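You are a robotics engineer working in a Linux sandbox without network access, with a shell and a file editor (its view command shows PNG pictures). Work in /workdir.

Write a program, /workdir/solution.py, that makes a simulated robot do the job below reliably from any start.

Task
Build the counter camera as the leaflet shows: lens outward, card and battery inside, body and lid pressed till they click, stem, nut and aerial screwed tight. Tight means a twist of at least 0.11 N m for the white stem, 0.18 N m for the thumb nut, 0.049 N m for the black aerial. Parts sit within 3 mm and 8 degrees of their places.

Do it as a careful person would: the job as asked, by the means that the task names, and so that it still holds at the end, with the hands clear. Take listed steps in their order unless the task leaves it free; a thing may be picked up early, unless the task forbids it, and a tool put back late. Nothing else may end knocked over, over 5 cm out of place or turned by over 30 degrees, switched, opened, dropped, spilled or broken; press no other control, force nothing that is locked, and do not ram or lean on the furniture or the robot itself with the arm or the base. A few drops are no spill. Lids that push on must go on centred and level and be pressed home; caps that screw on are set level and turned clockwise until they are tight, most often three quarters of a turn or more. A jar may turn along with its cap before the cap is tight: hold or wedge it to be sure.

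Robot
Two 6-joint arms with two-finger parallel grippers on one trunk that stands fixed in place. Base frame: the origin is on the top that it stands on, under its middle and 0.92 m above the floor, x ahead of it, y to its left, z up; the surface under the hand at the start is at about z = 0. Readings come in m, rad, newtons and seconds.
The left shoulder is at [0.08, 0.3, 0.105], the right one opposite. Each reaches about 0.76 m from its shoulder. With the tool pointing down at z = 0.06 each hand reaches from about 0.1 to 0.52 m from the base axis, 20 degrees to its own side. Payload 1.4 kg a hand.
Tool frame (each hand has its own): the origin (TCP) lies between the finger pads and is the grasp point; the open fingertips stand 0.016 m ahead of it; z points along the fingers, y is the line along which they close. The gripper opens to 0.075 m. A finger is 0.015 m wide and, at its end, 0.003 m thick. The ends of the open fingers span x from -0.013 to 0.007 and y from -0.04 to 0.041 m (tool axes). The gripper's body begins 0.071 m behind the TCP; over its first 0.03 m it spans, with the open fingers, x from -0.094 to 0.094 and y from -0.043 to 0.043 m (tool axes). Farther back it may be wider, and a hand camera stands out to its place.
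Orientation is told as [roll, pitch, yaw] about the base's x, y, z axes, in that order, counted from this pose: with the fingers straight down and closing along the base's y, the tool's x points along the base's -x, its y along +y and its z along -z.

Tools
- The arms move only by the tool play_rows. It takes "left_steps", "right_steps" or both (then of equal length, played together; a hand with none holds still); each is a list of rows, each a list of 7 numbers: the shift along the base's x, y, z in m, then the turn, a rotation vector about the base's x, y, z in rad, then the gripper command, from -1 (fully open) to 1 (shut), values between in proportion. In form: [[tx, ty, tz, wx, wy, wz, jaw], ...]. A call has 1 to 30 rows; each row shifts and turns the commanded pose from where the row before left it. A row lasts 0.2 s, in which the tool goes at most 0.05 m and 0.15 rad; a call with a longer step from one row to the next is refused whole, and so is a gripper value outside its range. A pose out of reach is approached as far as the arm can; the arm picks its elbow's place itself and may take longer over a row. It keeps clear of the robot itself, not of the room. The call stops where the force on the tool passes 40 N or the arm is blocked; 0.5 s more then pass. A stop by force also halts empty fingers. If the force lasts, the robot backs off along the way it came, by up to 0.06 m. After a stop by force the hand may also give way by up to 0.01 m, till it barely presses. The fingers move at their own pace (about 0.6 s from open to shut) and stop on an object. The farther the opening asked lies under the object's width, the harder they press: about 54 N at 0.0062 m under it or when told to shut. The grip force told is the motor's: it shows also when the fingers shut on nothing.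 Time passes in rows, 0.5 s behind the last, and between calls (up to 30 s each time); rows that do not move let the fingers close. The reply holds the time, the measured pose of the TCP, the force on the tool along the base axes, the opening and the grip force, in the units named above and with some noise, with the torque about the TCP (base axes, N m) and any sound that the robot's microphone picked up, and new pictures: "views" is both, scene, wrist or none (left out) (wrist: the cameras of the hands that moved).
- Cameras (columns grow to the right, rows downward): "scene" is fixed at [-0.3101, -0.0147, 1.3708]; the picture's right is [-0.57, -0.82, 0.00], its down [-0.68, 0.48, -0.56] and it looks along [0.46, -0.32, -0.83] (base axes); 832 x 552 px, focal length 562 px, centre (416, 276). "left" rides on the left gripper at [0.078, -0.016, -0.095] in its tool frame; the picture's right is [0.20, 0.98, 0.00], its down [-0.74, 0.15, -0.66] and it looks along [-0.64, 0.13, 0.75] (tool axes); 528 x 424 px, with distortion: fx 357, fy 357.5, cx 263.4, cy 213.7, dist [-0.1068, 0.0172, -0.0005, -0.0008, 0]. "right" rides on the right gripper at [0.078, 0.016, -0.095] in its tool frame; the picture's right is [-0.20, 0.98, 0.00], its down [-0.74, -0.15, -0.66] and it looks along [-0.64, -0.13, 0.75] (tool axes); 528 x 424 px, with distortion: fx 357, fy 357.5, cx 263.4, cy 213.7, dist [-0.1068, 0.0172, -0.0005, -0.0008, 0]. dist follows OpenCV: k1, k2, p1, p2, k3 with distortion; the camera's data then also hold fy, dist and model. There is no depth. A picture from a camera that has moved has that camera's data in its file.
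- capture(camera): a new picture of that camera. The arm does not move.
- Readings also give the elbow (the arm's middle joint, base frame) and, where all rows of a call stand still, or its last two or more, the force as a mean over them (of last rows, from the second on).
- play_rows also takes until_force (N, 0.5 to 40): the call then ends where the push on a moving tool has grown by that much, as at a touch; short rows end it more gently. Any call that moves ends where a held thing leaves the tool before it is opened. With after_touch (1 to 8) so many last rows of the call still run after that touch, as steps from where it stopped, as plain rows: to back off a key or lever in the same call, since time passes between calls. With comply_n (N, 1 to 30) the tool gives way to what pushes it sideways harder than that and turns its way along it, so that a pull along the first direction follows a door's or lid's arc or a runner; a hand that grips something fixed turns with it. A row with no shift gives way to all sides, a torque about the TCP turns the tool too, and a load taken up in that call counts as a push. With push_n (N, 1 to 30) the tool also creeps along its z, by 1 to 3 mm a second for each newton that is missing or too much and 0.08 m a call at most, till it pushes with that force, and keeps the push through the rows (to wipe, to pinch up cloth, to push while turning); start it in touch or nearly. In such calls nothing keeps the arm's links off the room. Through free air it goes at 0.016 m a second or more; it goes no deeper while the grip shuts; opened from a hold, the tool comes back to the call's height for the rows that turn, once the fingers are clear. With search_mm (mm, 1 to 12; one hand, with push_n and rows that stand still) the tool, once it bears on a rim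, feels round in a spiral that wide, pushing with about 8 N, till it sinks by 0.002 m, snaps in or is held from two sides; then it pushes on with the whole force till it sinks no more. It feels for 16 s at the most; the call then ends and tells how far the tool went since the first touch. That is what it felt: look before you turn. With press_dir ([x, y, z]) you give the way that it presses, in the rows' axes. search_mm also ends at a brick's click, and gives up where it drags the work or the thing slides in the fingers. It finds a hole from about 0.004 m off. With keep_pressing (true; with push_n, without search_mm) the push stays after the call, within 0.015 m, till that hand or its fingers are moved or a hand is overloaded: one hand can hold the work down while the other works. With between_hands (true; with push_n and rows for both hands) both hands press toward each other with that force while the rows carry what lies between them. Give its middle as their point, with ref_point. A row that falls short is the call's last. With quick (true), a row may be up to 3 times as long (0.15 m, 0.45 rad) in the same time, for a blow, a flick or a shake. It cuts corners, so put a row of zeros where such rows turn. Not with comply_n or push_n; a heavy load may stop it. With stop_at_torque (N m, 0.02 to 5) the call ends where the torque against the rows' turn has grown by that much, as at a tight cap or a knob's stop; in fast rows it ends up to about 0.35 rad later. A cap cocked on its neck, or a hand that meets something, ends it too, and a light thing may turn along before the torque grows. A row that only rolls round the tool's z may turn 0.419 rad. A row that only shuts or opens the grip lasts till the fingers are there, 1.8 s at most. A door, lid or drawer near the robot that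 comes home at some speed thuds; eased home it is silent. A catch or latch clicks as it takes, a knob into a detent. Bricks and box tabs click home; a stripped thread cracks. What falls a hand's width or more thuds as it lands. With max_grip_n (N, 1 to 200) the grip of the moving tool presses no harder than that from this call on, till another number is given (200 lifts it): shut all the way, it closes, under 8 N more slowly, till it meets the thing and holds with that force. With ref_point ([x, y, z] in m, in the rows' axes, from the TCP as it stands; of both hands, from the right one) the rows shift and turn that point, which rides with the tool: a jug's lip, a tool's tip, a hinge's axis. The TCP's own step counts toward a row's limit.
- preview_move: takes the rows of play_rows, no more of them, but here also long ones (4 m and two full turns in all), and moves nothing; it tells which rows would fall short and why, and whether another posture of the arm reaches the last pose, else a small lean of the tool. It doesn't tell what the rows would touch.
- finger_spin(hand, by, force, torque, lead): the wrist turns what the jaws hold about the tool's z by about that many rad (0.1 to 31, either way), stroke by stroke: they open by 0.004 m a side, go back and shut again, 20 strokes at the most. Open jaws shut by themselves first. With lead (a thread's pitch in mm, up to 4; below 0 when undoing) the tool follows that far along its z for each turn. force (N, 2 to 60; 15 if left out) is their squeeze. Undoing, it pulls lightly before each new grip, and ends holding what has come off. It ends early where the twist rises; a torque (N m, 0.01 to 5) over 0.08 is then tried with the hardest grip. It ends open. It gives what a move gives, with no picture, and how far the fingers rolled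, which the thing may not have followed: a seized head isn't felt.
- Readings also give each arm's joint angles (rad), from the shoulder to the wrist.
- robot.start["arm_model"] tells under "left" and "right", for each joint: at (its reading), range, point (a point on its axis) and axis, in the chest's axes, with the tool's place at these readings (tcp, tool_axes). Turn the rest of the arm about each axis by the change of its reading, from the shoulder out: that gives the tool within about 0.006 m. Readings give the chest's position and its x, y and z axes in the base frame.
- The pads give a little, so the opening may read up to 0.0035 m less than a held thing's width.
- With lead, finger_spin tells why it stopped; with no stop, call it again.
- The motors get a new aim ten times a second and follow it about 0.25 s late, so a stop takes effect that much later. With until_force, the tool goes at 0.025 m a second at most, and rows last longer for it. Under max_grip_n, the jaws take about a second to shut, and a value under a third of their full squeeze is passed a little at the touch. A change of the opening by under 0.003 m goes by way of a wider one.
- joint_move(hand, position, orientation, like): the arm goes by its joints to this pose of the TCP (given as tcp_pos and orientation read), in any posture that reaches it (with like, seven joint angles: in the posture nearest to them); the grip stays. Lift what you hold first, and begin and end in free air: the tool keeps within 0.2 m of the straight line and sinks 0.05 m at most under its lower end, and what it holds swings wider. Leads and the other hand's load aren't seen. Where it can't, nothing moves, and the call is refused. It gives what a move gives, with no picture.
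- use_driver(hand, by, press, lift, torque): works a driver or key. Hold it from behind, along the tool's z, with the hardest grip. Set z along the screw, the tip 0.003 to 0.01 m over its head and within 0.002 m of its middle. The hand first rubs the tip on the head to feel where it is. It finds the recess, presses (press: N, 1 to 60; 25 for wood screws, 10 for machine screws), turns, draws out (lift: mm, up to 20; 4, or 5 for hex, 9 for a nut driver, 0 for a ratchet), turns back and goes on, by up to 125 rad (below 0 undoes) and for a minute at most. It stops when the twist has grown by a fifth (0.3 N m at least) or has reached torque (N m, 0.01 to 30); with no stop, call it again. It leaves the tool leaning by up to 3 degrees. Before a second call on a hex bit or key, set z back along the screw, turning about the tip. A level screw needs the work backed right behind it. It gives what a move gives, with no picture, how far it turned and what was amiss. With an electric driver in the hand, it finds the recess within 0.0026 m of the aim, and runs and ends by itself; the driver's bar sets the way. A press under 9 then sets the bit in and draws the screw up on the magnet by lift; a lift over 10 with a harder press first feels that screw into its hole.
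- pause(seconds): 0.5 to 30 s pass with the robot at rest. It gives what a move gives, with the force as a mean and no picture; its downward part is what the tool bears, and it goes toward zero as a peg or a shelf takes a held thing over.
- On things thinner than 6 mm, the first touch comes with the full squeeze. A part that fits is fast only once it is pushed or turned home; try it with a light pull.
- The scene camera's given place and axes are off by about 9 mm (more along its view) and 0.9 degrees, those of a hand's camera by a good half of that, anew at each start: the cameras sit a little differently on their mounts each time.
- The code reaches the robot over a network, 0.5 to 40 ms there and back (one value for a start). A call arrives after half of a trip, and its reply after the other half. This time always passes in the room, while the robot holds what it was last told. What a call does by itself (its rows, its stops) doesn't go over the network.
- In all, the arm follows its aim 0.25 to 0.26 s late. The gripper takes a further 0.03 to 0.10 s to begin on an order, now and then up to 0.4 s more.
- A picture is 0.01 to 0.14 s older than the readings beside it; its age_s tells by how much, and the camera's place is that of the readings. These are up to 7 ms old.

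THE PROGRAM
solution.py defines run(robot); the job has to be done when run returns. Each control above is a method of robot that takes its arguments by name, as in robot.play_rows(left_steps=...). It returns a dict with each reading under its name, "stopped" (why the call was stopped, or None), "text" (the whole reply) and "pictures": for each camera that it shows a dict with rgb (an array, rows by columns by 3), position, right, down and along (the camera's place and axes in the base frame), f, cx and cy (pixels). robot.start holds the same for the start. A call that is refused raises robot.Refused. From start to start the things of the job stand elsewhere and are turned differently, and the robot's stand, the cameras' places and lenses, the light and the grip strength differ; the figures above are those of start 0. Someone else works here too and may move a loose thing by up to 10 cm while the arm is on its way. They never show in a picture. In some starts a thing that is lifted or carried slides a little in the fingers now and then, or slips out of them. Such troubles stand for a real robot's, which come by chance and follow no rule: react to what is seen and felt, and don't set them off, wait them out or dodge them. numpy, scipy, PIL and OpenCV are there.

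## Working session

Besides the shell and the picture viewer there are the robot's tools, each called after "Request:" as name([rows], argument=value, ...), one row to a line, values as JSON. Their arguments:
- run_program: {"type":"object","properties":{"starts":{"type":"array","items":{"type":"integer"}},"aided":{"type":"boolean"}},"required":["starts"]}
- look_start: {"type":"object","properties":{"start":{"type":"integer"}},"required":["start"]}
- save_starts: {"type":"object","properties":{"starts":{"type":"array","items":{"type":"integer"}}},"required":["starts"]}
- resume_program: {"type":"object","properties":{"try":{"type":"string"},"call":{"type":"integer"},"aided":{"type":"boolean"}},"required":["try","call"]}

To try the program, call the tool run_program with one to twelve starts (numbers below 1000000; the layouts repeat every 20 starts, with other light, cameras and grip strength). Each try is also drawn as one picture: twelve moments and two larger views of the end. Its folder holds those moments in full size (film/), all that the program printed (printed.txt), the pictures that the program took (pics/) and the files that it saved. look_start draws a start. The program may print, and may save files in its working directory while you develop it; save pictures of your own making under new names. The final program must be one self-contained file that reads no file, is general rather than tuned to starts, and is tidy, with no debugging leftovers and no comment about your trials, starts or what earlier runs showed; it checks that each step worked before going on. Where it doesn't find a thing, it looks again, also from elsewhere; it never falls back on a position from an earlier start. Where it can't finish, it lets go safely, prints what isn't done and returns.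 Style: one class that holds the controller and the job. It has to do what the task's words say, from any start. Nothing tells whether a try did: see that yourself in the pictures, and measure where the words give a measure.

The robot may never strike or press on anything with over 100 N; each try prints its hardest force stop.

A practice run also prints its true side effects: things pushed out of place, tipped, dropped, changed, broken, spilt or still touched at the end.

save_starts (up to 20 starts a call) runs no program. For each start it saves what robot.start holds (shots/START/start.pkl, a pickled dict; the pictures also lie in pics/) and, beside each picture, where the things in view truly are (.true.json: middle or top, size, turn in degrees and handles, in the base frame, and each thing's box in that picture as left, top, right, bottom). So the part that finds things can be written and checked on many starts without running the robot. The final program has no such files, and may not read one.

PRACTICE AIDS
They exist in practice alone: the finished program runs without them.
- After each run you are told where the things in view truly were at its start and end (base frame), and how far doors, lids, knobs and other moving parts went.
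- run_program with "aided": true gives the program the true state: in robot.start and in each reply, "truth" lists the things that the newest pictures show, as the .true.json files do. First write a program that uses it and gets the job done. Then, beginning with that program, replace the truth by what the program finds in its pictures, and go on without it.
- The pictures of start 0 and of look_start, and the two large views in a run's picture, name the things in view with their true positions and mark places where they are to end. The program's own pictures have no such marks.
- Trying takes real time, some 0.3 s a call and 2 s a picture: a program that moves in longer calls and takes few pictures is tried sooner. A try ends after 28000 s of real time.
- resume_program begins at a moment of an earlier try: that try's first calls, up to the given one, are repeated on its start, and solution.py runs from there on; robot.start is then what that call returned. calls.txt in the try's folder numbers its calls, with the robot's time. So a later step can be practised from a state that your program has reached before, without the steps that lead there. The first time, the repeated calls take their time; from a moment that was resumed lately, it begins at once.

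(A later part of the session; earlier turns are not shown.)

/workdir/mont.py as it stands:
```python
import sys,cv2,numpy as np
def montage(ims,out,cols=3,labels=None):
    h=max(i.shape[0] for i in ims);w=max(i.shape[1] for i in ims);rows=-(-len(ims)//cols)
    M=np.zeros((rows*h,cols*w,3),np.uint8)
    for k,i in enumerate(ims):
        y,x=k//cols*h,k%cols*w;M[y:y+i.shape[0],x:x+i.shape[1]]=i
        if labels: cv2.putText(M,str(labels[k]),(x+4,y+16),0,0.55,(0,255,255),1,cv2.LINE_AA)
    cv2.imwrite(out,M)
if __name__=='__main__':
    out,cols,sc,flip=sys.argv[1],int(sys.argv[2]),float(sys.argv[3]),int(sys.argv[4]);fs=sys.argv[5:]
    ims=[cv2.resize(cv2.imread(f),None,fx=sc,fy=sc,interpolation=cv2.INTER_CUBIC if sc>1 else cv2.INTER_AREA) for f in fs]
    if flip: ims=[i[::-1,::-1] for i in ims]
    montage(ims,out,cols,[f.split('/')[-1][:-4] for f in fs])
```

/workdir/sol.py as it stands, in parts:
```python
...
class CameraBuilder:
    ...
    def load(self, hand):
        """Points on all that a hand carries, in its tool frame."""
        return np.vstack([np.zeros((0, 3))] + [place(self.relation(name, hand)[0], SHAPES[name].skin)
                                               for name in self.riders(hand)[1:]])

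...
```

```bash
cd /workdir && cat src/b_belief.py
```

```text
# ---------------------------------------------------------------- the controller and the job

# Standard deviations of a pose: x, y, z in mm, then the turns about them in mrad.
ON_COUNTER = (15, 15, .3, 2, 2, 100)
IN_HAND = (.8, .3, .8, 15, 40, 40)
SHAPE_ERROR = (.2, .2, .2, 4, 4, 4)
# How many times less exact than that some shapes are.
ROUGH = {'board': 6, 'leaflet': 15}
# Joint errors in mrad: fixed offsets, give under gravity (per N m), and what changes with posture.
JOINT_OFFSET = (10, 12, 12, 35, 35, 35)
JOINT_GIVE = ((.8, 1, 4, 8), (1, 1.5, 3, 6))
JOINT_WOBBLE = np.array([2.4, 1.5, 1.8, 2.5, 2.5, 2.5])
# How hard the joints pull toward their command, in N m per rad.
STIFFNESS = np.array([80, 80, 80, 10, 10, 10])

COUNTER = np.stack(np.meshgrid(np.arange(.07, .6, .02), np.arange(-.32, .5, .02), [0]), -1).reshape(-1, 3)
# The places among which the leaflet is sought: behind the parts, facing the robot.
LEAFLET_PLACES = np.array([pose((x, y, 0), yaw * DEG * Z) for x in np.arange(.46, .7, .012)
                           for y in np.arange(-.2, .2, .015) for yaw in range(-102, -77, 4)])
# What share of a thing's outline has to fit for it to be recognised.
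RECOGNISED = .7
# What share of the outline fits in a clear case, where that is less than three quarters.
CLEAR = {'nut': .65, 'board': .6, 'foot': .7, 'arm': .72}
ROUND = ('foot', 'stem', 'nut', 'aerial')
# What share of a thing has to show for it to be recognised, where that is less than usual.
LEAST_SHOWN = {'board': .55, 'card': .35}
# In how many turns a thing looks much the same at first sight.
LOOK_ALIKES = {'board': 2, 'block': 2, 'body': 8, 'lid': 4, 'arm': 2, 'battery': 4, 'card': 4}
# Things of one colour, of which one may be taken for the other.
RIVALS = {'arm': 'lid', 'lid': 'arm'}

HOVER, GAPE = 15 * MM, 5 * MM
PAD, TIP = np.array([[1, 0, 11], [6, 0, 16]]) * MM
PITCHES = np.array([0, 10, 20, 30, 40]) * DEG
LOW_PITCHES = np.array([50, 60, 70]) * DEG
# How far a held part may sink in the fingers without touching anything on its way.
SAG = 20 * MM
ALL_ROUND = [(yaw, None) for yaw in range(0, 360, 15)]
# For each part: where the pads take it (mm), the yaws of the tool with the width between the pads,
# its width if it is round, and the squeeze in N.
GRIPS = {
    'stem': Record(at=(0, 0, 60), ways=ALL_ROUND, width=22, squeeze=30),
    'arm': Record(at=(0, 44.3, 10), ways=[(side + yaw, None) for side in (90, 270) for yaw in (-30, -15, 0, 15, 30)],
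                  width=26, squeeze=40),
    'nut': Record(at=(0, 0, 10), ways=ALL_ROUND, width=29, squeeze=30),
    'body': Record(at=(0, 2.7, 42), ways=[(90, 56), (270, 56)], squeeze=45),
    'card': Record(at=(0, 0, 28), ways=[(0, 2), (180, 2), (90, 24), (270, 24)], squeeze=20),
    'battery': Record(at=(0, 0, 52), ways=[(0, 18), (180, 18), (90, 34), (270, 34)], squeeze=30),
    'lid': Record(at=(0, 0, 13), ways=[(0, 50), (180, 50), (90, 56), (270, 56)], squeeze=40),
    'aerial': Record(at=(0, 0, 36), ways=ALL_ROUND, width=13.4, squeeze=20),
}
# Grips that serve only to carry a part to where it can be taken better.
SPARE_GRIPS = {'arm': [Record(at=(0, y, 8), ways=[(90, 48.8), (270, 48.8)]) for y in (-15, -42)]}
# For each part, in the leaflet's order: what it goes on and where it sits there (mm), how much
# higher it is as it enters, and by how many degrees it can turn and still be the same.
SEATS = {
    'stem': Record(on='foot', at=(0, 0, 22.2), hover=27, entry=12, drop=4, period=15),
    'arm': Record(on='stem', at=(0, -44.3, 75), hover=40, entry=26, drop=0, period=360),
    'nut': Record(on='stem', at=(0, 0, 89), hover=27, entry=12, drop=4, period=15),
    'body': Record(on='arm', at=(0, -32.35, 5.8), hover=24, entry=8, drop=0, period=360),
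    'card': Record(on='body', at=(0, 5.7, 47), hover=35, entry=20, drop=1.5, period=180),
    'battery': Record(on='body', at=(0, -16.2, 22.5), hover=59.5, entry=44.5, drop=2, period=180),
    'lid': Record(on='body', at=(0, -8.25, 61), hover=28, entry=6, drop=2, period=180),
    'aerial': Record(on='body', at=(0, 29.5, 61), hover=27, entry=11.5, drop=4, period=15),
}
# For each screwed part: the twist that ends a stroke, well over what counts as tight, and the squeeze at which
# the pads slip a little above that.
THREADS = {
    'stem': Record(twist=.18, squeeze=18),
    'nut': Record(twist=.27, squeeze=22),
    'aerial': Record(twist=.1, squeeze=14),
}
# For each part with a latch: the spots at which the fingertips press it, and the forces in N, step by step.
LATCHES = {
    'body': Record(spots=[(-21, 25, 61), (21, 25, 61)], forces=(3, 6, 9)),
    'lid': Record(spots=[(0, 0, 23)], forces=(4, 8, 12, 15, 18, 20)),
}


def require(condition, complaint):
    """Breaks off a step that did not work."""
    if not condition:
        raise RuntimeError(complaint)


def noise(deviation, about=np.eye(4)):
    """The covariance of independent errors; those of a pose may be told in another frame that rides with it."""
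    result = np.diag(np.square(np.multiply(deviation, MM)))
    return adjoint(about) @ result @ adjoint(about).T if len(result) == 6 else result


@functools.lru_cache(maxsize=None)
def grips(name):
    """All ways to hold a part: tool poses in its frame, with their widths, yaws, pitches and drawbacks."""
    leans = np.r_[PITCHES, LOW_PITCHES] if name == 'nut' else PITCHES
    ways = np.array([(*table.at, width or table.width, yaw * DEG, pitch, table is not GRIPS[name])
                     for table in [GRIPS[name], *SPARE_GRIPS.get(name, [])]
                     for pitch in leans for yaw, width in table.ways])
    widths, (yaws, pitches, spare) = ways[:, 3] * MM, ways[:, 4:].T
    tools = pose(ways[:, :3] * MM) @ pointing(yaws, pitches) @ pose(-PAD)
    costs = .4 * pitches + .5 * (widths > 5 * widths.min())
    return Record(tools=tools, widths=widths, yaws=yaws, pitches=pitches, spare=spare > 0, costs=costs)


def clearing(name):
    """How far open fingers have to rise from their grip on a part to be well clear of it."""
    return SHAPES[name].corners[:, 2].max() - GRIPS[name].at[2] * MM + 1.3 * HOVER


def pointing(yaws, pitches):
    """Orientations of a tool that points down, leaning toward its camera by the pitches."""
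    return yawed(yaws) @ pose(turn=np.outer(-pitches, Y)) @ FINGERS_DOWN


class CameraBuilder:
    """Looks at the parts, plans for both arms and puts the camera together."""

    def __init__(self, robot):
        self.robot, self.reply = robot, robot.start
        self.value, self.slot, self.parent, self.cov = {}, {}, {}, np.zeros((0, 0))
        self.arms = {hand: self.new_arm(hand) for hand in SIDE}
        self.known, self.trust, self.mounted = [], dict.fromkeys(SHAPES, 0), ['foot']
        self.zones = [(zone, np.eye(4)) for zone in KEEP_OUT + UNEXPLORED]
        self.latches, self.bearings, self.done = 0, [], []
        self.votes = np.zeros(len(LEAFLET_PLACES))
        self.random = np.random.default_rng(0)
        self.lens = picture(robot.start['pictures']['left'])
        for name in SHAPES:
            self.add_block(name, np.eye(4), ON_COUNTER)

    # ------------------------------------------------------------ arms

    def new_arm(self, hand):
        start = self.robot.start
        model, chest = start['arm_model'][hand], np.array(start['chest position'])
        points, axes = np.array(model['point'])[JOINTS] + chest, unit(np.array(model['axis'])[JOINTS])
        screws = np.zeros((6, 4, 4))
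        for screw, point, axis in zip(screws, points, axes):
            screw[:3] = np.c_[skew(axis), np.cross(point, axis)]
        tool = from_axes(model['tool_axes'], model['tcp'] + chest)
        wrist = place(tool, np.array([[-44, 0, -166]]) * MM)[0]
        ridge = unit(np.cross(points[3] - points[2], axes[2]))
        ridge *= np.sign(ridge[2]) * 45 * MM
        balls = [(1, p, 45) for p in np.linspace(points[1], points[2], 6)[3:]]
        balls += [(2, p, 42) for p in np.linspace(points[2] + ridge, points[3], 7)]
        balls += [(3, points[4] + 15 * MM * unit(points[4] - wrist), 40), (3, (points[3] + points[4]) / 2, 40)]
        balls += [(5, p, r / MM) for p, r in zip(place(tool, GRIPPER[:, :3] * (1, SIDE[hand], 1)), GRIPPER[:, 3])]
        masses = [(points[1] + points[2]) / 2, (points[2] + points[3]) / 2, (points[3] + points[4]) / 2,
                  points[5], tool[:3, 3] - .1 * tool[:3, 2]]
        view = start['pictures'][hand]
        camera = from_axes([view['right'], view['down'], view['along']], view['position'])
        self.add_block((hand, 'base'), pose(points[0]), (6, 6, 6, 12, 15, 8))
        self.add_block((hand, 'joints'), np.r_[np.zeros(6), JOINT_GIVE[0], np.zeros(6)] * MM,
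                       np.r_[JOINT_OFFSET, JOINT_GIVE[1], JOINT_WOBBLE])
        self.add_block((hand, 'camera'), inv(self.read_pose(hand)) @ camera, (4.5, 4.5, 4.5, 10, 10, 10))
        self.parent[hand, 'camera'] = hand
        home = np.array(model['at'])[JOINTS]
        return Record(home=home, limits=np.array(model['range'])[JOINTS].T, points=points, axes=axes,
                      screws=screws, tool=tool, masses=np.array(masses), q=home, way=np.zeros(6),
                      links=[link for link, _, _ in balls], centres=np.array([p for _, p, _ in balls]),
                      radii=np.array([r for _, _, r in balls]) * MM, aim=self.read_pose(hand),
                      trim=np.zeros(6), tied=False, counter_tints=[], jaw=OPEN, width=start[hand + '_width'],
                      holds=None, claim=np.zeros((0, 6)), refused=np.zeros((0, 6)))

    def read_pose(self, hand):
        turn = Rotation.from_euler('xyz', self.reply[hand + '_orientation']).as_rotvec()
        return pose(self.reply[hand + '_tcp_pos'], turn) @ FINGERS_DOWN

    def chain(self, hand, q):
        """The links' motions from the home posture, and the joints' screw axes, for an ideal arm."""
        arm = self.arms[hand]
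        angle = (q - arm.home)[..., None, None]
        links = np.eye(4) + np.sin(angle) * arm.screws + (1 - np.cos(angle)) * (arm.screws @ arm.screws)
        for k in range(1, 6):
            links[..., k, :, :] = links[..., k - 1, :, :] @ links[..., k, :, :]
        axes = (links[..., :3, :3] @ arm.axes[..., None])[..., 0]
        points = place(links, arm.points[:, None])[..., 0, :]
        return Record(links=links, axes=axes, points=points, tool=links[..., 5, :, :] @ arm.tool)

    def ideal_joints(self, hand, targets, q, rounds=20):
        """Joint angles near q that bring an ideal arm to the targets, and whether they do."""
        low, high = self.arms[hand].limits
        q = np.broadcast_to(q, targets.shape[:-2] + (6,))
        for _ in range(rounds):
            now = self.chain(hand, q)
            turn = rotvec(targets[..., :3, :3] @ np.swapaxes(now.tool[..., :3, :3], -1, -2))
            error = np.concatenate([targets[..., :3, 3] - now.tool[..., :3, 3], .2 * turn], -1)
            if np.abs(error).max() < 1e-6:
                break
            rates = np.concatenate([np.cross(now.axes, now.tool[..., None, :3, 3] - now.points), .2 * now.axes], -1)
            step = solve(rates @ np.swapaxes(rates, -1, -2) + 2e-5 * np.eye(6), rates @ error[..., None])[..., 0]
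            q = (q + step / np.maximum(np.abs(step).max(-1, keepdims=True) / .5, 1)).clip(low - .15, high + .15)
        return q, np.abs(error).max(-1) < 2e-4

    def joint_error(self, hand, q):
        """How far the joints truly are from their readings, and how that hangs on the belief."""
        arm, now = self.arms[hand], self.chain(hand, q)
        centres = place(now.links[..., 1:, :, :], arm.masses[:, None])[..., 0, :]
        basis = np.zeros(np.shape(q) + (16,))
        basis[..., :6] = basis[..., 10:] = np.eye(6)
        weights = 9.81 * np.array([1.5, 1., .47, .4, .7])
        for k in range(1, 5):
            lever = centres[..., k - 1:, :] - now.points[..., k:k + 1, :]
            basis[..., k, 5 + k] = -np.cross(now.axes[..., k:k + 1, :], lever)[..., 2] @ weights[k - 1:]
        return basis @ self.value[hand, 'joints'] - (2.2 * MM * arm.way[0], 0, 0, 0, 0, 0), basis

    def base_error(self, hand):
        return self.value[hand, 'base'] @ pose(-self.arms[hand].points[0])

    def posture(self, hand, q):
        """Where the tool and the balls that cover the arm truly are at the readings q."""
        arm, base = self.arms[hand], self.base_error(hand)
        now = self.chain(hand, q + self.joint_error(hand, q)[0])
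        balls = place(base @ now.links[..., arm.links, :, :], arm.centres[:, None])[..., 0, :]
        return base @ now.tool, balls

    def joints_for(self, hand, targets, near=None):
        """The readings at which the tool truly is at the targets, and their room to the limits."""
        arm = self.arms[hand]
        if near is None:
            near = np.tile(arm.home, targets.shape[:-2] + (1,))
            out = targets[..., :3, 3] - .166 * targets[..., :3, 2] - .044 * targets[..., :3, 0] - arm.points[0]
            near[..., 0] = arm.axes[0, 2] * np.arctan2(out[..., 1], out[..., 0])
        q, reached = self.ideal_joints(hand, inv(self.base_error(hand)) @ targets, near)
        q = q - self.joint_error(hand, q - self.joint_error(hand, q)[0])[0]
        return q, np.where(reached, np.minimum(q - arm.limits[0], arm.limits[1] - q).min(-1), -1)

    def take_readings(self, reply):
        self.reply = reply
        for hand, arm in self.arms.items():
            told = np.array(reply[hand + '_joint angles'])[JOINTS]
            q = self.ideal_joints(hand, self.read_pose(hand), told)[0]
            moved = q - arm.q
            arm.way = (arm.way + moved / 4e-3).clip(-1, 1)
            arm.q, arm.width = q, reply[hand + '_width']
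            kept = np.exp(-np.minimum(norm(moved) / .6 + (norm(moved) > MM) * np.array([.4, .05, .05, .1, .1, .1]), 5))
            wobble = np.arange(self.slot[hand, 'joints'].stop - 6, self.slot[hand, 'joints'].stop)
            self.value[hand, 'joints'][10:] *= kept
            self.cov[wobble] *= kept[:, None]
            self.cov[:, wobble] *= kept
            self.cov[wobble, wobble] += (1 - kept ** 2) * (JOINT_WOBBLE * MM) ** 2

    # ------------------------------------------------------------ belief

    def add_block(self, name, value, deviation):
        size = len(self.cov)
        self.value[name], self.parent[name] = value, None
        self.slot[name] = slice(size, size + len(deviation))
        self.cov = np.pad(self.cov, (0, len(deviation)))
        self.loosen(name, deviation)

    def doubts(self, name, deviation, about=np.eye(4)):
        """Errors of one block as a covariance of the whole belief; those of a pose are kept in its parent's axes."""
        cov, value = np.zeros_like(self.cov), self.value[name]
        cov[self.slot[name], self.slot[name]] = noise(deviation, value @ about if value.ndim == 2 else None)
        return cov

    def loosen(self, name, deviation, about=np.eye(4)):
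        self.cov += self.doubts(name, deviation, about)

    def jostle(self):
        """Allows for the little that the work on it may have shifted the camera."""
        self.loosen('foot', (1, 1, 0, 0, 0, 0))
        if 'arm' in self.mounted:
            self.loosen('arm', (0, 0, 0, 0, 0, 20), BOSS)

    def believe(self, name, parent, relative, deviation, about=np.eye(4)):
        """Forgets what was known of a thing and takes it to be at a pose in its parent's frame."""
        self.parent[name], self.value[name] = parent, relative
        self.cov[self.slot[name]] = self.cov[:, self.slot[name]] = 0
        self.loosen(name, deviation, about)
        if name not in self.known:
            self.known.append(name)

    def locate(self, name):
        """A frame's pose, and how its twist in base axes hangs on the errors of the belief."""
        rates = np.zeros((6, len(self.cov)))
        if name is None:
            return np.eye(4), rates
        if name in SIDE:
            q, base = self.arms[name].q, self.base_error(name)
            error, basis = self.joint_error(name, q)
            now = self.chain(name, q + error)
            screws = np.c_[np.cross(now.points, now.axes), now.axes].T
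            rates[:, self.slot[name, 'base']] = np.eye(6)
            rates[:, self.slot[name, 'joints']] = adjoint(base) @ screws @ basis
            return base @ now.tool, rates
        origin, rates = self.locate(self.parent[name])
        rates[:, self.slot[name]] += adjoint(origin)
        return origin @ self.value[name], rates

    def root(self, name):
        """The thing that stands on the counter and carries this one."""
        return self.root(self.parent[name]) if self.parent.get(name) in SHAPES else name

    def where(self, name):
        return self.locate(name)[0]

    def relation(self, name, viewer):
        """A frame's pose in another, and how its twist in its own axes hangs on the errors."""
        (frame, rates), (origin, origin_rates) = self.locate(name), self.locate(viewer)
        return inv(origin) @ frame, adjoint(inv(frame)) @ (rates - origin_rates)

    def hand_over(self, name, parent):
        """Lets a thing ride with another frame from now on, without changing what is known of it."""
        relative, rates = self.relation(name, parent)
        change = np.eye(len(self.cov))
        change[self.slot[name]] = adjoint(relative) @ rates
        self.cov = change @ self.cov @ change.T
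        self.parent[name], self.value[name] = parent, relative

    def correct(self, name, viewer, frame, information, pull=np.zeros(6)):
        """Takes in a measurement of a frame's pose in another, given in information form."""
        before, step = dict(self.value), np.zeros(len(self.cov))
        for _ in range(2):
            expected, rates = self.relation(name, viewer)
            gain = self.cov @ rates.T @ inv(np.eye(6) + information @ rates @ self.cov @ rates.T)
            step = gain @ (pull + information @ (rates @ step - gap(frame, expected)))
            for key, value in before.items():
                part = step[self.slot[key]]
                self.value[key] = value + part if value.ndim == 1 else nudged(value, adjoint(inv(value)) @ part)
        self.cov = self.cov - gain @ information @ rates @ self.cov
        self.cov = (self.cov + self.cov.T) / 2

    # ------------------------------------------------------------ seeing

    def form(self, name):
        return fingers(round(self.arms[name].width, 4)) if name in SIDE else SHAPES[name]

    def screens(self, hand):
        """All that may hide something from a hand's camera, in that camera's frame."""
        back = inv(self.where((hand, 'camera')))
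        planes = {name: moved_planes(self.form(name).planes, back @ self.where(name), grow * MM)
                  for name, grow in [(hand, .7), (OTHER[hand], 1.5)] + [(name, -.4) for name in self.known]}
        other = self.arms[OTHER[hand]]
        return planes, np.c_[place(back, self.posture(OTHER[hand], other.q)[1]), other.radii]

    @staticmethod
    def screen_for(name, screens):
        return Record(planes=np.vstack([p for key, p in screens[0].items() if key != name]), balls=screens[1])

    def slack(self, name):
        """How far a thing and its carriers may have shifted unseen: in the fingers, on a seat or on the counter."""
        if self.parent[name] in SIDE:
            return self.doubts(name, (3.5, .6, 5, 30, 140, 140), inv(self.value[name]) @ pose(PAD))
        if self.parent[name] is None:
            tilt = (2, 80, 80) if name == 'arm' else (.3, 2, 2)
            return self.doubts(name, (6, 6, *tilt, 120 * (name not in ROUND)))
        if name == 'arm':
            own = self.doubts(name, (0, 0, 0, 0, 0, 100) if 'nut' in self.done else (.3, .3, 2, 60, 40, 150), BOSS)
        else:
            fast = name in self.done and (name in THREADS or name in LATCHES and not self.unlatched())
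            own = self.doubts(name, (.3, .3, 4, 15, 15, 10)) * (not fast)
        return own + .3 * self.slack(self.parent[name])

    def fit(self, name, hand, pic, screens, slack=0., guess=None):
        """Fits a thing to a picture, starting from the belief or from a guess at its pose, and judges the fit."""
        form = self.form(name)
        expected, rates = self.relation(None if guess else name, (hand, 'camera'))
        if guess:
            expected, rates = expected @ guess.frame, adjoint(inv(guess.frame)) @ rates
        spread = rates @ (self.cov + slack) @ rates.T + (guess.spread if guess else 0)
        fit = align(pic, form, expected, spread, self.screen_for(name, screens))
        if fit is not None:
            depth = np.r_[(inv(expected)[:3, 3] - form.middle) * .45 * MM / form.girth, 0, 0, 0]
            fit.error = ROUGH.get(name, 1) ** 2 * noise(SHAPE_ERROR, pose(form.middle)) + np.outer(depth, depth)
            shift = gap(expected, fit.frame)
            fit.surprise = shift @ solve(spread + fit.error, shift)
            fit.good = fit.quality > .52 + 3 / fit.count and fit.surprise < 25 + 200 * max(fit.quality - .65, 0)
            fit.clear = fit.good and fit.quality > CLEAR.get(name, .75) and fit.surprise < 16
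            fit.wide = spread[:3, :3].trace() > (3 * MM) ** 2
        return fit

    def absorb(self, name, hand, fit):
        """Corrects the belief by a fit, trusting it no further than the shapes are exact and the outline fits."""
        error = fit.error * (1 + 25 * max(CLEAR.get(name, .75) - fit.quality, 0)) ** 2
        damping = inv(np.eye(6) + fit.information @ error)
        self.correct(name, (hand, 'camera'), fit.frame, damping @ fit.information, damping @ fit.pull)

    def refit(self, name, hand, pic, screens, anchored):
        """Fits a thing that is not quite where it was expected: it may have shifted, or the camera may be off."""
        best, widening = self.fit(name, hand, pic, screens), 0
        if best is None or best.clear or best.count < 20 or name in (hand, 'leaflet'):
            return best
        slack = self.slack(name)
        if not anchored and self.parent[name] != hand:
            slack = slack + self.doubts((hand, 'joints'), np.r_[np.zeros(10), 4 * JOINT_WOBBLE])
        count, needed = best.count, max(best.quality + (.06 if best.surprise < 16 else -.03), CLEAR.get(name, .75) - .1)
        for scale in (1, 3) if self.parent[name] in SIDE or not anchored else (1,):
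            fit = self.fit(name, hand, pic, screens, scale ** 2 * slack)
            if fit is not None and fit.good and fit.quality > max(needed, .6 + 4 / fit.count) and fit.count > .7 * count:
                best, widening, needed = fit, scale ** 2 * slack, fit.quality + .06
        self.cov += widening
        return best

    def study(self, hand, pic):
        """Fits the fingers and every known thing to a picture, the clear cases first; returns the fits by name."""
        arm, fits, screens = self.arms[hand], {}, self.screens(hand)
        distance = {name: norm(self.relation(name, (hand, 'camera'))[0][:3, 3]) for name in self.known}
        names = sorted((name for name in self.known if distance[name] < .5),
                       key=lambda name: (self.trust[name] < 2, -np.sqrt(len(SHAPES[name].edges)) / distance[name]))
        queue, anchored = [hand] * (arm.width > 20 * MM and not arm.holds) + names, False
        for name in queue:
            first = name not in fits
            fit = self.fit(name, hand, pic, screens) if first else self.refit(name, hand, pic, screens, anchored)
            if fit is None:
                continue
            fits[name] = fit
            if first and not fit.clear:
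                queue.append(name)
            elif fit.good:
                self.absorb(name, hand, fit)
                anchored |= fit.count > 60 and name not in (hand, arm.holds, *ROUGH)
                screens = self.screens(hand) if fit.wide else screens
        self.balance(hand, pic, screens)
        self.review(hand, pic, fits, screens)
        return fits
```

```bash
cd /workdir && ls runs | tail -30 | tr '\n' ' '; echo; grep -h "^ADOPT [0-9]* lid" runs/02[3-6]*/log.txt | cut -c1-110; echo; grep -h "^ADOPT [0-9]* arm" runs/02[3-6]*/log.txt | awk '{print $NF}' | sort | tr '\n' ' '; cat rep.sh; cat patch2.py
```

```text
017_start27 018_start27 019_start28 019_start29 019_start30 019_start31 019_start32 019_start33 019_start34 019_start35 021_start36 021_start37 021_start38 021_start39 021_start40 021_start41 021_start42 021_start43 022_start43 023_start43 024_start43 026_start44 026_start45 026_start46 026_start47 026_start48 026_start56 026_start61 026_start62 027_start61 
ADOPT 20 lid [ 274 -298   12] y-117 t0 | true [283, -289, 12] -116.0 0 merit 0.66
ADOPT 535 lid [ 280 -292   12] y-115 t0 | true [283, -289, 12] -116.0 0 merit 0.79
ADOPT 12 lid [ 239 -210   11] y155 t0 | true [232, -209, 12] 153.0 0 merit 0.92
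ADOPT 16 lid [ 189 -290   11] y1 t0 | true [190, -287, 12] -179.0 0 merit 0.67
ADOPT 8 lid [463 107  12] y-88 t0 | true [469, 123, 12] -83.0 0 merit 0.73
ADOPT 10 lid [325 -97  11] y49 t0 | true [328, -99, 12] -134.0 0 merit 0.88
ADOPT 14 lid [215  55  11] y121 t0 | true [217, 52, 12] -60.0 0 merit 0.83
ADOPT 16 lid [245 258  14] y-175 t7 | true [112, -16, 12] 112.0 0 merit 0.77
ADOPT 161 lid [245 258  14] y6 t3 | true [112, -16, 12] 112.0 0 merit 0.80
ADOPT 183 lid [244 252  24] y-87 t25 | true [112, -16, 12] 112.0 0 merit 0.76
ADOPT 199 lid [341 414  12] y88 t0 | true [112, -16, 12] 112.0 0 merit 0.67
ADOPT 14 lid [258 -50  11] y180 t0 | true [259, -51, 12] 180.0 0 merit 0.88

0.67 0.73 0.75 0.80 0.80 0.82 0.89 0.90 0.91 #!/bin/sh
# short digest of runs: rep.sh NNN
for d in runs/$1*; do echo "== $d: $(grep -c ADOPT $d/log.txt) adopt; $(grep snapshot $d/log.txt | grep -v back | awk '{printf "%s@%s ",$3,$5}') $(grep snapshot $d/log.txt | tail -1 | awk '{print $6,$7}')"; grep -A1 "PRINT\|Error" $d/log.txt | grep -v "^--\|^#" | sed 's/PRINT Setback: //; s/=== snapshot back[0-9]* call/@/; s/ t[0-9]* cpu[0-9]*//' | tr '\n' ' ' | cut -c1-700; echo; grep HEARD $d/log.txt | sed "s/HEARD //; s/[][']//g" | tr '\n' ';'; echo; done
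import re
def sub(f,a,b,n=1):
    s=open('src/'+f).read(); assert s.count(a)>=1,(f,a); open('src/'+f,'w').write(s.replace(a,b) if n==0 else s.replace(a,b,n))
def cut(f,a,b,new):
    s=open('src/'+f).read(); i=s.index(a); j=s.index(b,i) if b else len(s); open('src/'+f,'w').write(s[:i]+new+s[j:])
```

```bash
cd /workdir && for r in runs/026*; do echo == $r; grep -A22 "^TAP.*body" $r/log.txt | grep -v look | grep -B3 "^HEARD" | cut -c1-150 | head -8; done 2>/dev/null | head -60
```

```text
== runs/026_start44
#871 t1344 play l n1 [334.9 -25.9 176. ] F[-3.  2. -3.] M-0.08 w0.0 g0  
#872 t1345 play l n1 [336.1 -26.8 174.3] F[ 2. -2.  1.] M0.01 w0.0 g0  
#873 t1347 play l n4 [335.7 -25.9 172.3] F[-0. -0.  1.] M0.01 w0.0 g0  heard: snap
HEARD 873 ['snap'] 2
== runs/026_start45
== runs/026_start46
#655 t964 play r n4 [321.3   1.3 210. ] F[0. 1. 1.] M-0.03 w24.5 g0  
#656 t966 play r n1 [320.3   0.4 209.2] F[-1. -1.  0.] M0.02 w0.1 g41  
#658 t968 play r n4 [321.1   0.2 172.8] F[1. 1. 4.] M-0.01 w0.1 g40  heard: snap
HEARD 658 ['snap'] 1
--
#887 t1324 play r n22 [320.2  -3.1 211.2] F[1. 1. 1.] M0.06 w75.1 g0  
#888 t1327 play r n1 [320.1  -3.  211. ] F[ 0. -1. -0.] M0.03 w0.1 g10  
#890 t1328 play r n4 [320.9  -1.4 173.3] F[2. 1. 1.] M0.00 w0.1 g9  heard: snap
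== runs/026_start47
#717 t955 play l n4 [294.5  -6.7 175.7] F[ 1. -1.  2.] M0.01 w0.1 g21  
#719 t956 play l n1 [293.7  -6.7 173.3] F[-1.  1.  0.] M0.02 w0.1 g21  
#720 t957 play l n3 [293.2  -6.  171.8] F[1. 0. 3.] M-0.06 w0.1 g21  heard: snap
HEARD 720 ['snap'] 1
--
#900 t1243 play l n1 [294.4  -2.1 213.2] F[-0.  1. -0.] M-0.01 w0.2 g0  
#902 t1245 play l n4 [295.2  -3.2 175. ] F[ 1. -3.  2.] M0.00 w0.2 g0  
#904 t1246 play l n1 [295.1  -3.4 172.9] F[ 0. -1.  2.] M0.01 w0.1 g0  heard: snap
== runs/026_start48
#719 t1111 play r n1 [204.2 -36.2 212.1] F[ 0.  0. -0.] M0.00 w0.1 g3  
#721 t1113 play r n4 [203.9 -34.8 174.5] F[-0.  1.  1.] M-0.05 w0.1 g3  
#723 t1114 play r n1 [203.5 -34.7 172.9] F[-0. -1. -1.] M0.02 w0.1 g3  heard: snap
HEARD 723 ['snap'] 2
== runs/026_start56
#915 t1360 play l n1 [281.7   2.6 212.3] F[ 0.  1. -1.] M0.00 w0.1 g10  
#917 t1361 play l n4 [282.    2.8 174.3] F[ 0. -1.  0.] M0.04 w0.1 g10  
#919 t1362 play l n1 [282.4   2.  172.8] F[1. 0. 1.] M0.01 w0.1 g10  heard: snap
HEARD 919 ['snap'] 2
== runs/026_start61
#720 t1213 play r n1 [313.2 -27.9 177.6] F[2. 2. 2.] M0.06 w0.0 g41  
#721 t1214 play r n1 [314.5 -26.4 174.5] F[0. 1. 1.] M0.04 w0.0 g42  
#722 t1214 play r n2 [313.  -27.7 172.9] F[-3. -2. -0.] M0.00 w0.0 g42  heard: snap
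HEARD 722 ['snap'] 0
== runs/026_start62
#709 t1069 play l n1 [318.2  53.6 212.6] F[ 0.  0. -0.] M-0.01 w0.1 g4  
#711 t1070 play l n4 [317.6  54.  174. ] F[ 0. -1.  2.] M-0.03 w0.1 g3  
#713 t1071 play l n1 [318.1  53.5 172.7] F[-0.  0.  2.] M0.02 w0.1 g3  heard: snap
HEARD 713 ['snap'] 2
```

```bash
cd /workdir && grep -n "ADOPT\|PRINT\|snapshot\|PICK\|MOVED" runs/026_start61/log.txt | cut -c1-150 | head -60; sed -n '/^#199 /,/^#204 /p' runs/026_start61/log.txt | cut -c1-200; python3 mont.py v/m.png 2 .6 0 runs/026_start61/ov_199.jpg runs/026_start61/ov_201.jpg 2>&1 | tail -1
```

```text
9:ADOPT 8 stem [453 264  58] y-178 t0 | true [450, 261, 59] -93.0 0 merit 0.76
10:ADOPT 8 aerial [453 204  51] y-147 t0 | true [446, 202, 52] -93.0 0 merit 0.92
13:ADOPT 10 board [365 236   6] y-92 t0 | true [363, 236, 10] -93.0 0 merit 0.87
14:ADOPT 10 battery [465   0  28] y61 t0 | true [461, -4, 29] 64.0 0 merit 0.72
17:ADOPT 12 leaflet [616 -65 132] y-98 t0 | true [621, -61, 133] -93.0 0
18:ADOPT 12 foot [346  19  17] y0 t0 | true [350, 20, 17] -90.0 0 merit 0.77
19:ADOPT 12 body [ 432 -165   36] y-116 t0 | true [443, -161, 36] -115.0 0 merit 0.75
22:ADOPT 14 nut [224 -74   7] y8 t0 | true [232, -72, 8] 66.0 0 merit 0.87
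25:ADOPT 16 lid [245 258  14] y-175 t7 | true [112, -16, 12] 112.0 0 merit 0.77
28:ADOPT 18 block [ 259 -172   10] y-57 t0 | true [272, -169, 10] -56.0 0 merit 0.89
29:ADOPT 18 card [ 239 -186   22] y-58 t0 | true [251, -184, 24] -56.0 0 merit 0.67
52:ADOPT 40 body [ 431 -166   36] y-115 t0 | true [443, -161, 36] -115.0 0 merit 0.80
174:ADOPT 161 lid [245 258  14] y6 t3 | true [112, -16, 12] 112.0 0 merit 0.80
197:ADOPT 183 lid [244 252  24] y-87 t25 | true [112, -16, 12] 112.0 0 merit 0.76
200:ADOPT 185 arm [212 256   7] y95 t0 | true [220, 256, 15] 95.0 8 merit 0.75
215:ADOPT 199 lid [341 414  12] y88 t0 | true [112, -16, 12] 112.0 0 merit 0.67
230:=== snapshot stem call 201 t426 cpu129
231:PICK 201 left stem yaw 120 pitch 20
360:=== snapshot arm call 317 t604 cpu145
362:PICK 317 left arm yaw 270 pitch 0
379:PICK 333 right arm yaw 120 pitch 20
389:MOVED 343 arm [0.215, 0.071, 0.007] 56.0 [0.222, 0.077, 0.007] 68.0 0
421:=== snapshot nut call 370 t700 cpu178
422:PICK 370 right nut yaw 45 pitch 30
617:=== snapshot body call 544 t978 cpu207
618:PICK 544 right body yaw 90 pitch 30
661:PRINT Setback: the body did not click
662:=== snapshot back585 call 585 t1026 cpu214
726:ADOPT 642 board [359 234   6] y-93 t0 | true [363, 236, 10] -93.0 0 merit 0.81
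748:PRINT Setback: a latch did not take
749:=== snapshot back662 call 662 t1115 cpu224
754:ADOPT 665 board [357 233   6] y-93 t0 | true [363, 236, 10] -93.0 0 merit 0.76
766:PRINT Setback: the body was not where it had been seen
767:=== snapshot back675 call 675 t1131 cpu228
775:PRINT Setback: the body was not where it had been seen
776:=== snapshot back681 call 681 t1140 cpu232
777:PRINT Setback: a latch did not take
778:=== snapshot back681 call 681 t1140 cpu232
785:PRINT Setback: the body was not where it had been seen
786:=== snapshot back686 call 686 t1152 cpu236
793:PRINT Setback: the body was not where it had been seen
794:=== snapshot back691 call 691 t1161 cpu240
802:PRINT Setback: the body was not where it had been seen
803:=== snapshot back697 call 697 t1172 cpu244
804:PRINT Setback: a latch did not take
805:=== snapshot back697 call 697 t1172 cpu244
862:PRINT Setback: a latch did not take
863:=== snapshot back748 call 748 t1243 cpu253
905:PRINT Setback: a latch did not take
906:=== snapshot back786 call 786 t1291 cpu258
923:ADOPT 800 board [358 234   6] y-93 t0 | true [363, 236, 10] -93.0 0 merit 0.79
955:PRINT Setback: a latch did not take
956:=== snapshot back830 call 830 t1343 cpu263
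961:ADOPT 833 board [357 233   6] y-93 t0 | true [363, 236, 10] -93.0 0 merit 0.71
1003:PRINT Setback: a latch did not take
1004:=== snapshot back872 call 872 t1394 cpu267
1005:PRINT Giving up: too many setbacks. Not done: body, card, battery, lid, aerial
#199   look l left:106/95/0 boar:8/79/0!
ADOPT 199 lid [341 414  12] y88 t0 | true [112, -16, 12] 112.0 0 merit 0.67
#200 t426 play l n5 [350.3 392.3 154.6] F[-1.  1. -0.] M0.00 w74.6 g0  
#201   look l left:106/94/0 lid:80/74/8w
    stem [443 258  58] y-178 t1 | true [450, 261, 59] -93.0 0 trust 4
    aerial [440 198  50] y-147 t0 | true [446, 202, 52] -93.0 0 trust 4
    board [356 233   6] y-94 t0 | true [363, 236, 10] -93.0 0 trust 4
    battery [451  -8  28] y63 t0 | true [461, -4, 29] 64.0 0 trust 4
    leaflet [615 -67 132] y-94 t0 | true [621, -61, 133] -93.0 0 trust 4
    foot [341  17  16] y0 t0 | true [350, 20, 17] -90.0 0 trust 4
    nut [222 -74   8] y8 t0 | true [232, -72, 8] 66.0 0 trust 4
    block [ 258 -170   10] y-61 t0 | true [272, -169, 10] -56.0 0 trust 4
    card [ 241 -186   23] y-56 t2 | true [251, -184, 24] -56.0 0 trust 4
    body [ 431 -166   37] y-115 t1 | true [443, -161, 36] -115.0 0 trust 4
    arm [212 255  12] y94 t8 | true [220, 256, 15] 95.0 8 trust 4
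    lid [323 393  12] y90 t0 | true [112, -16, 12] 112.0 0 trust 2
=== snapshot stem call 201 t426 cpu129
PICK 201 left stem yaw 120 pitch 20
#202 t431 play r n22 [ 318.3 -368.1  230.2] F[-1.  0. -1.] M0.07 w74.7 g0  
#203 t436 play l n21 [456.3 259.9 145. ] F[-1.  1. -1.] M0.01 w74.6 g0  
#204 t437 play l n1 [456.7 260.2 145.1] F[-1.  1. -0.] M0.00 w38.0 g0  
```

View /workdir/v/m.png

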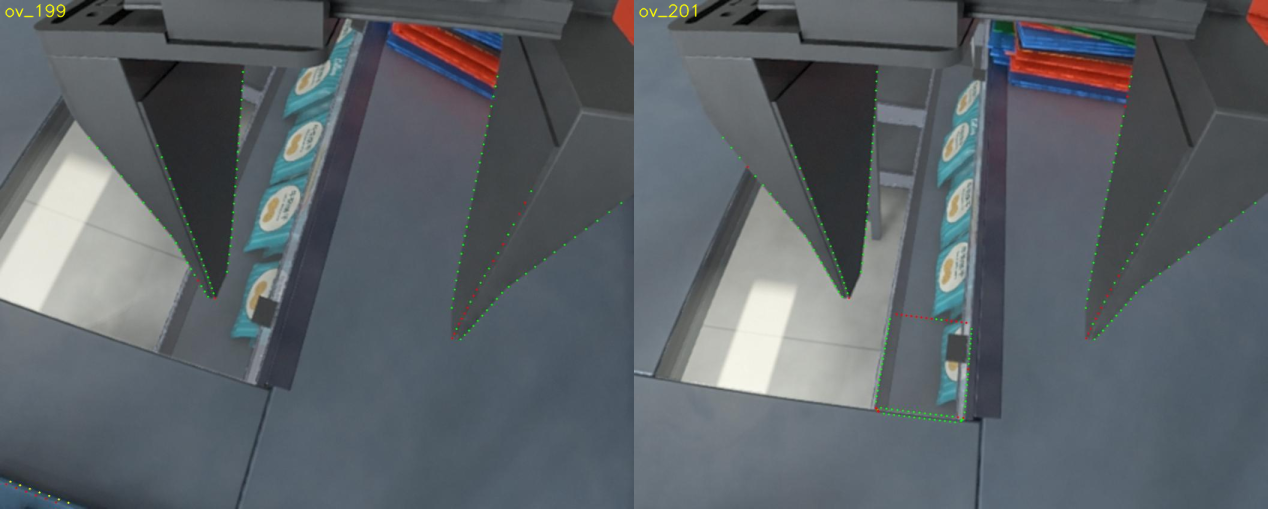

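```bash
cd /workdir && python3 - <<'E'
import json,glob,collections,numpy as np
R=collections.defaultdict(list)
for f in glob.glob('shots/*/pics/*scene*.true.json')+glob.glob('shots/*/*scene*.true.json'):
    d=json.load(open(f))
    d=d if isinstance(d,list) else d.get('things',d.get('truth'))
    for o in d:
        if 'centre' in o:R[o['name']].append(o['centre'])
for k,v in R.items():
    v=np.array(v);print(k,len(v),v.min(0)[:2],v.max(0)[:2])
E
grep -h "^MOVED" runs/0[12]*/log.txt | awk '{print}' | cut -c1-110 | head -40
```

```text
round black foot 44 [ 0.153 -0.035] [0.399 0.112]
grey arm 44 [ 0.137 -0.025] [0.438 0.355]
red memory card 37 [ 0.131 -0.245] [ 0.285 -0.017]
orange battery 43 [ 0.103 -0.199] [0.484 0.115]
white stem 44 [0.361 0.21 ] [0.46  0.334]
thumb nut 42 [ 0.136 -0.072] [0.562 0.454]
white camera body 44 [ 0.381 -0.212] [ 0.475 -0.041]
grey lid 44 [ 0.069 -0.289] [0.469 0.136]
black aerial 44 [0.352 0.15 ] [0.463 0.276]
blue parts board 44 [0.272 0.18 ] [0.376 0.306]
green tray 44 [ 0.477 -0.387] [ 0.527 -0.287]
small green bag 47 [ 0.246 -0.47 ] [ 0.298 -0.37 ]
small red bag 121 [ 0.243 -0.481] [ 0.297 -0.365]
small blue bag 44 [ 0.244 -0.468] [ 0.294 -0.368]
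blue parts block 18 [ 0.216 -0.234] [ 0.304 -0.169]
MOVED 163 arm [0.26, 0.227, 0.023] 126.0 [0.257, 0.236, 0.024] 135.0 7
MOVED 231 arm [0.244, 0.233, 0.016] 128.0 [0.179, 0.23, 0.007] 127.0 0
MOVED 174 arm [0.256, 0.34, 0.01] 62.0 [0.253, 0.331, 0.012] 52.0 9
MOVED 198 arm [0.355, 0.307, 0.007] -98.0 [0.352, 0.295, 0.007] -83.0 0
MOVED 164 arm [0.137, 0.134, 0.007] -127.0 [0.145, 0.172, 0.007] -165.0 0
MOVED 179 arm [0.145, 0.172, 0.007] -165.0 [0.135, 0.172, 0.007] -154.0 0
MOVED 343 arm [0.215, 0.071, 0.007] 56.0 [0.222, 0.077, 0.007] 68.0 0
MOVED 166 arm [0.337, 0.355, 0.007] 83.0 [0.342, 0.371, 0.007] 102.0 0
```

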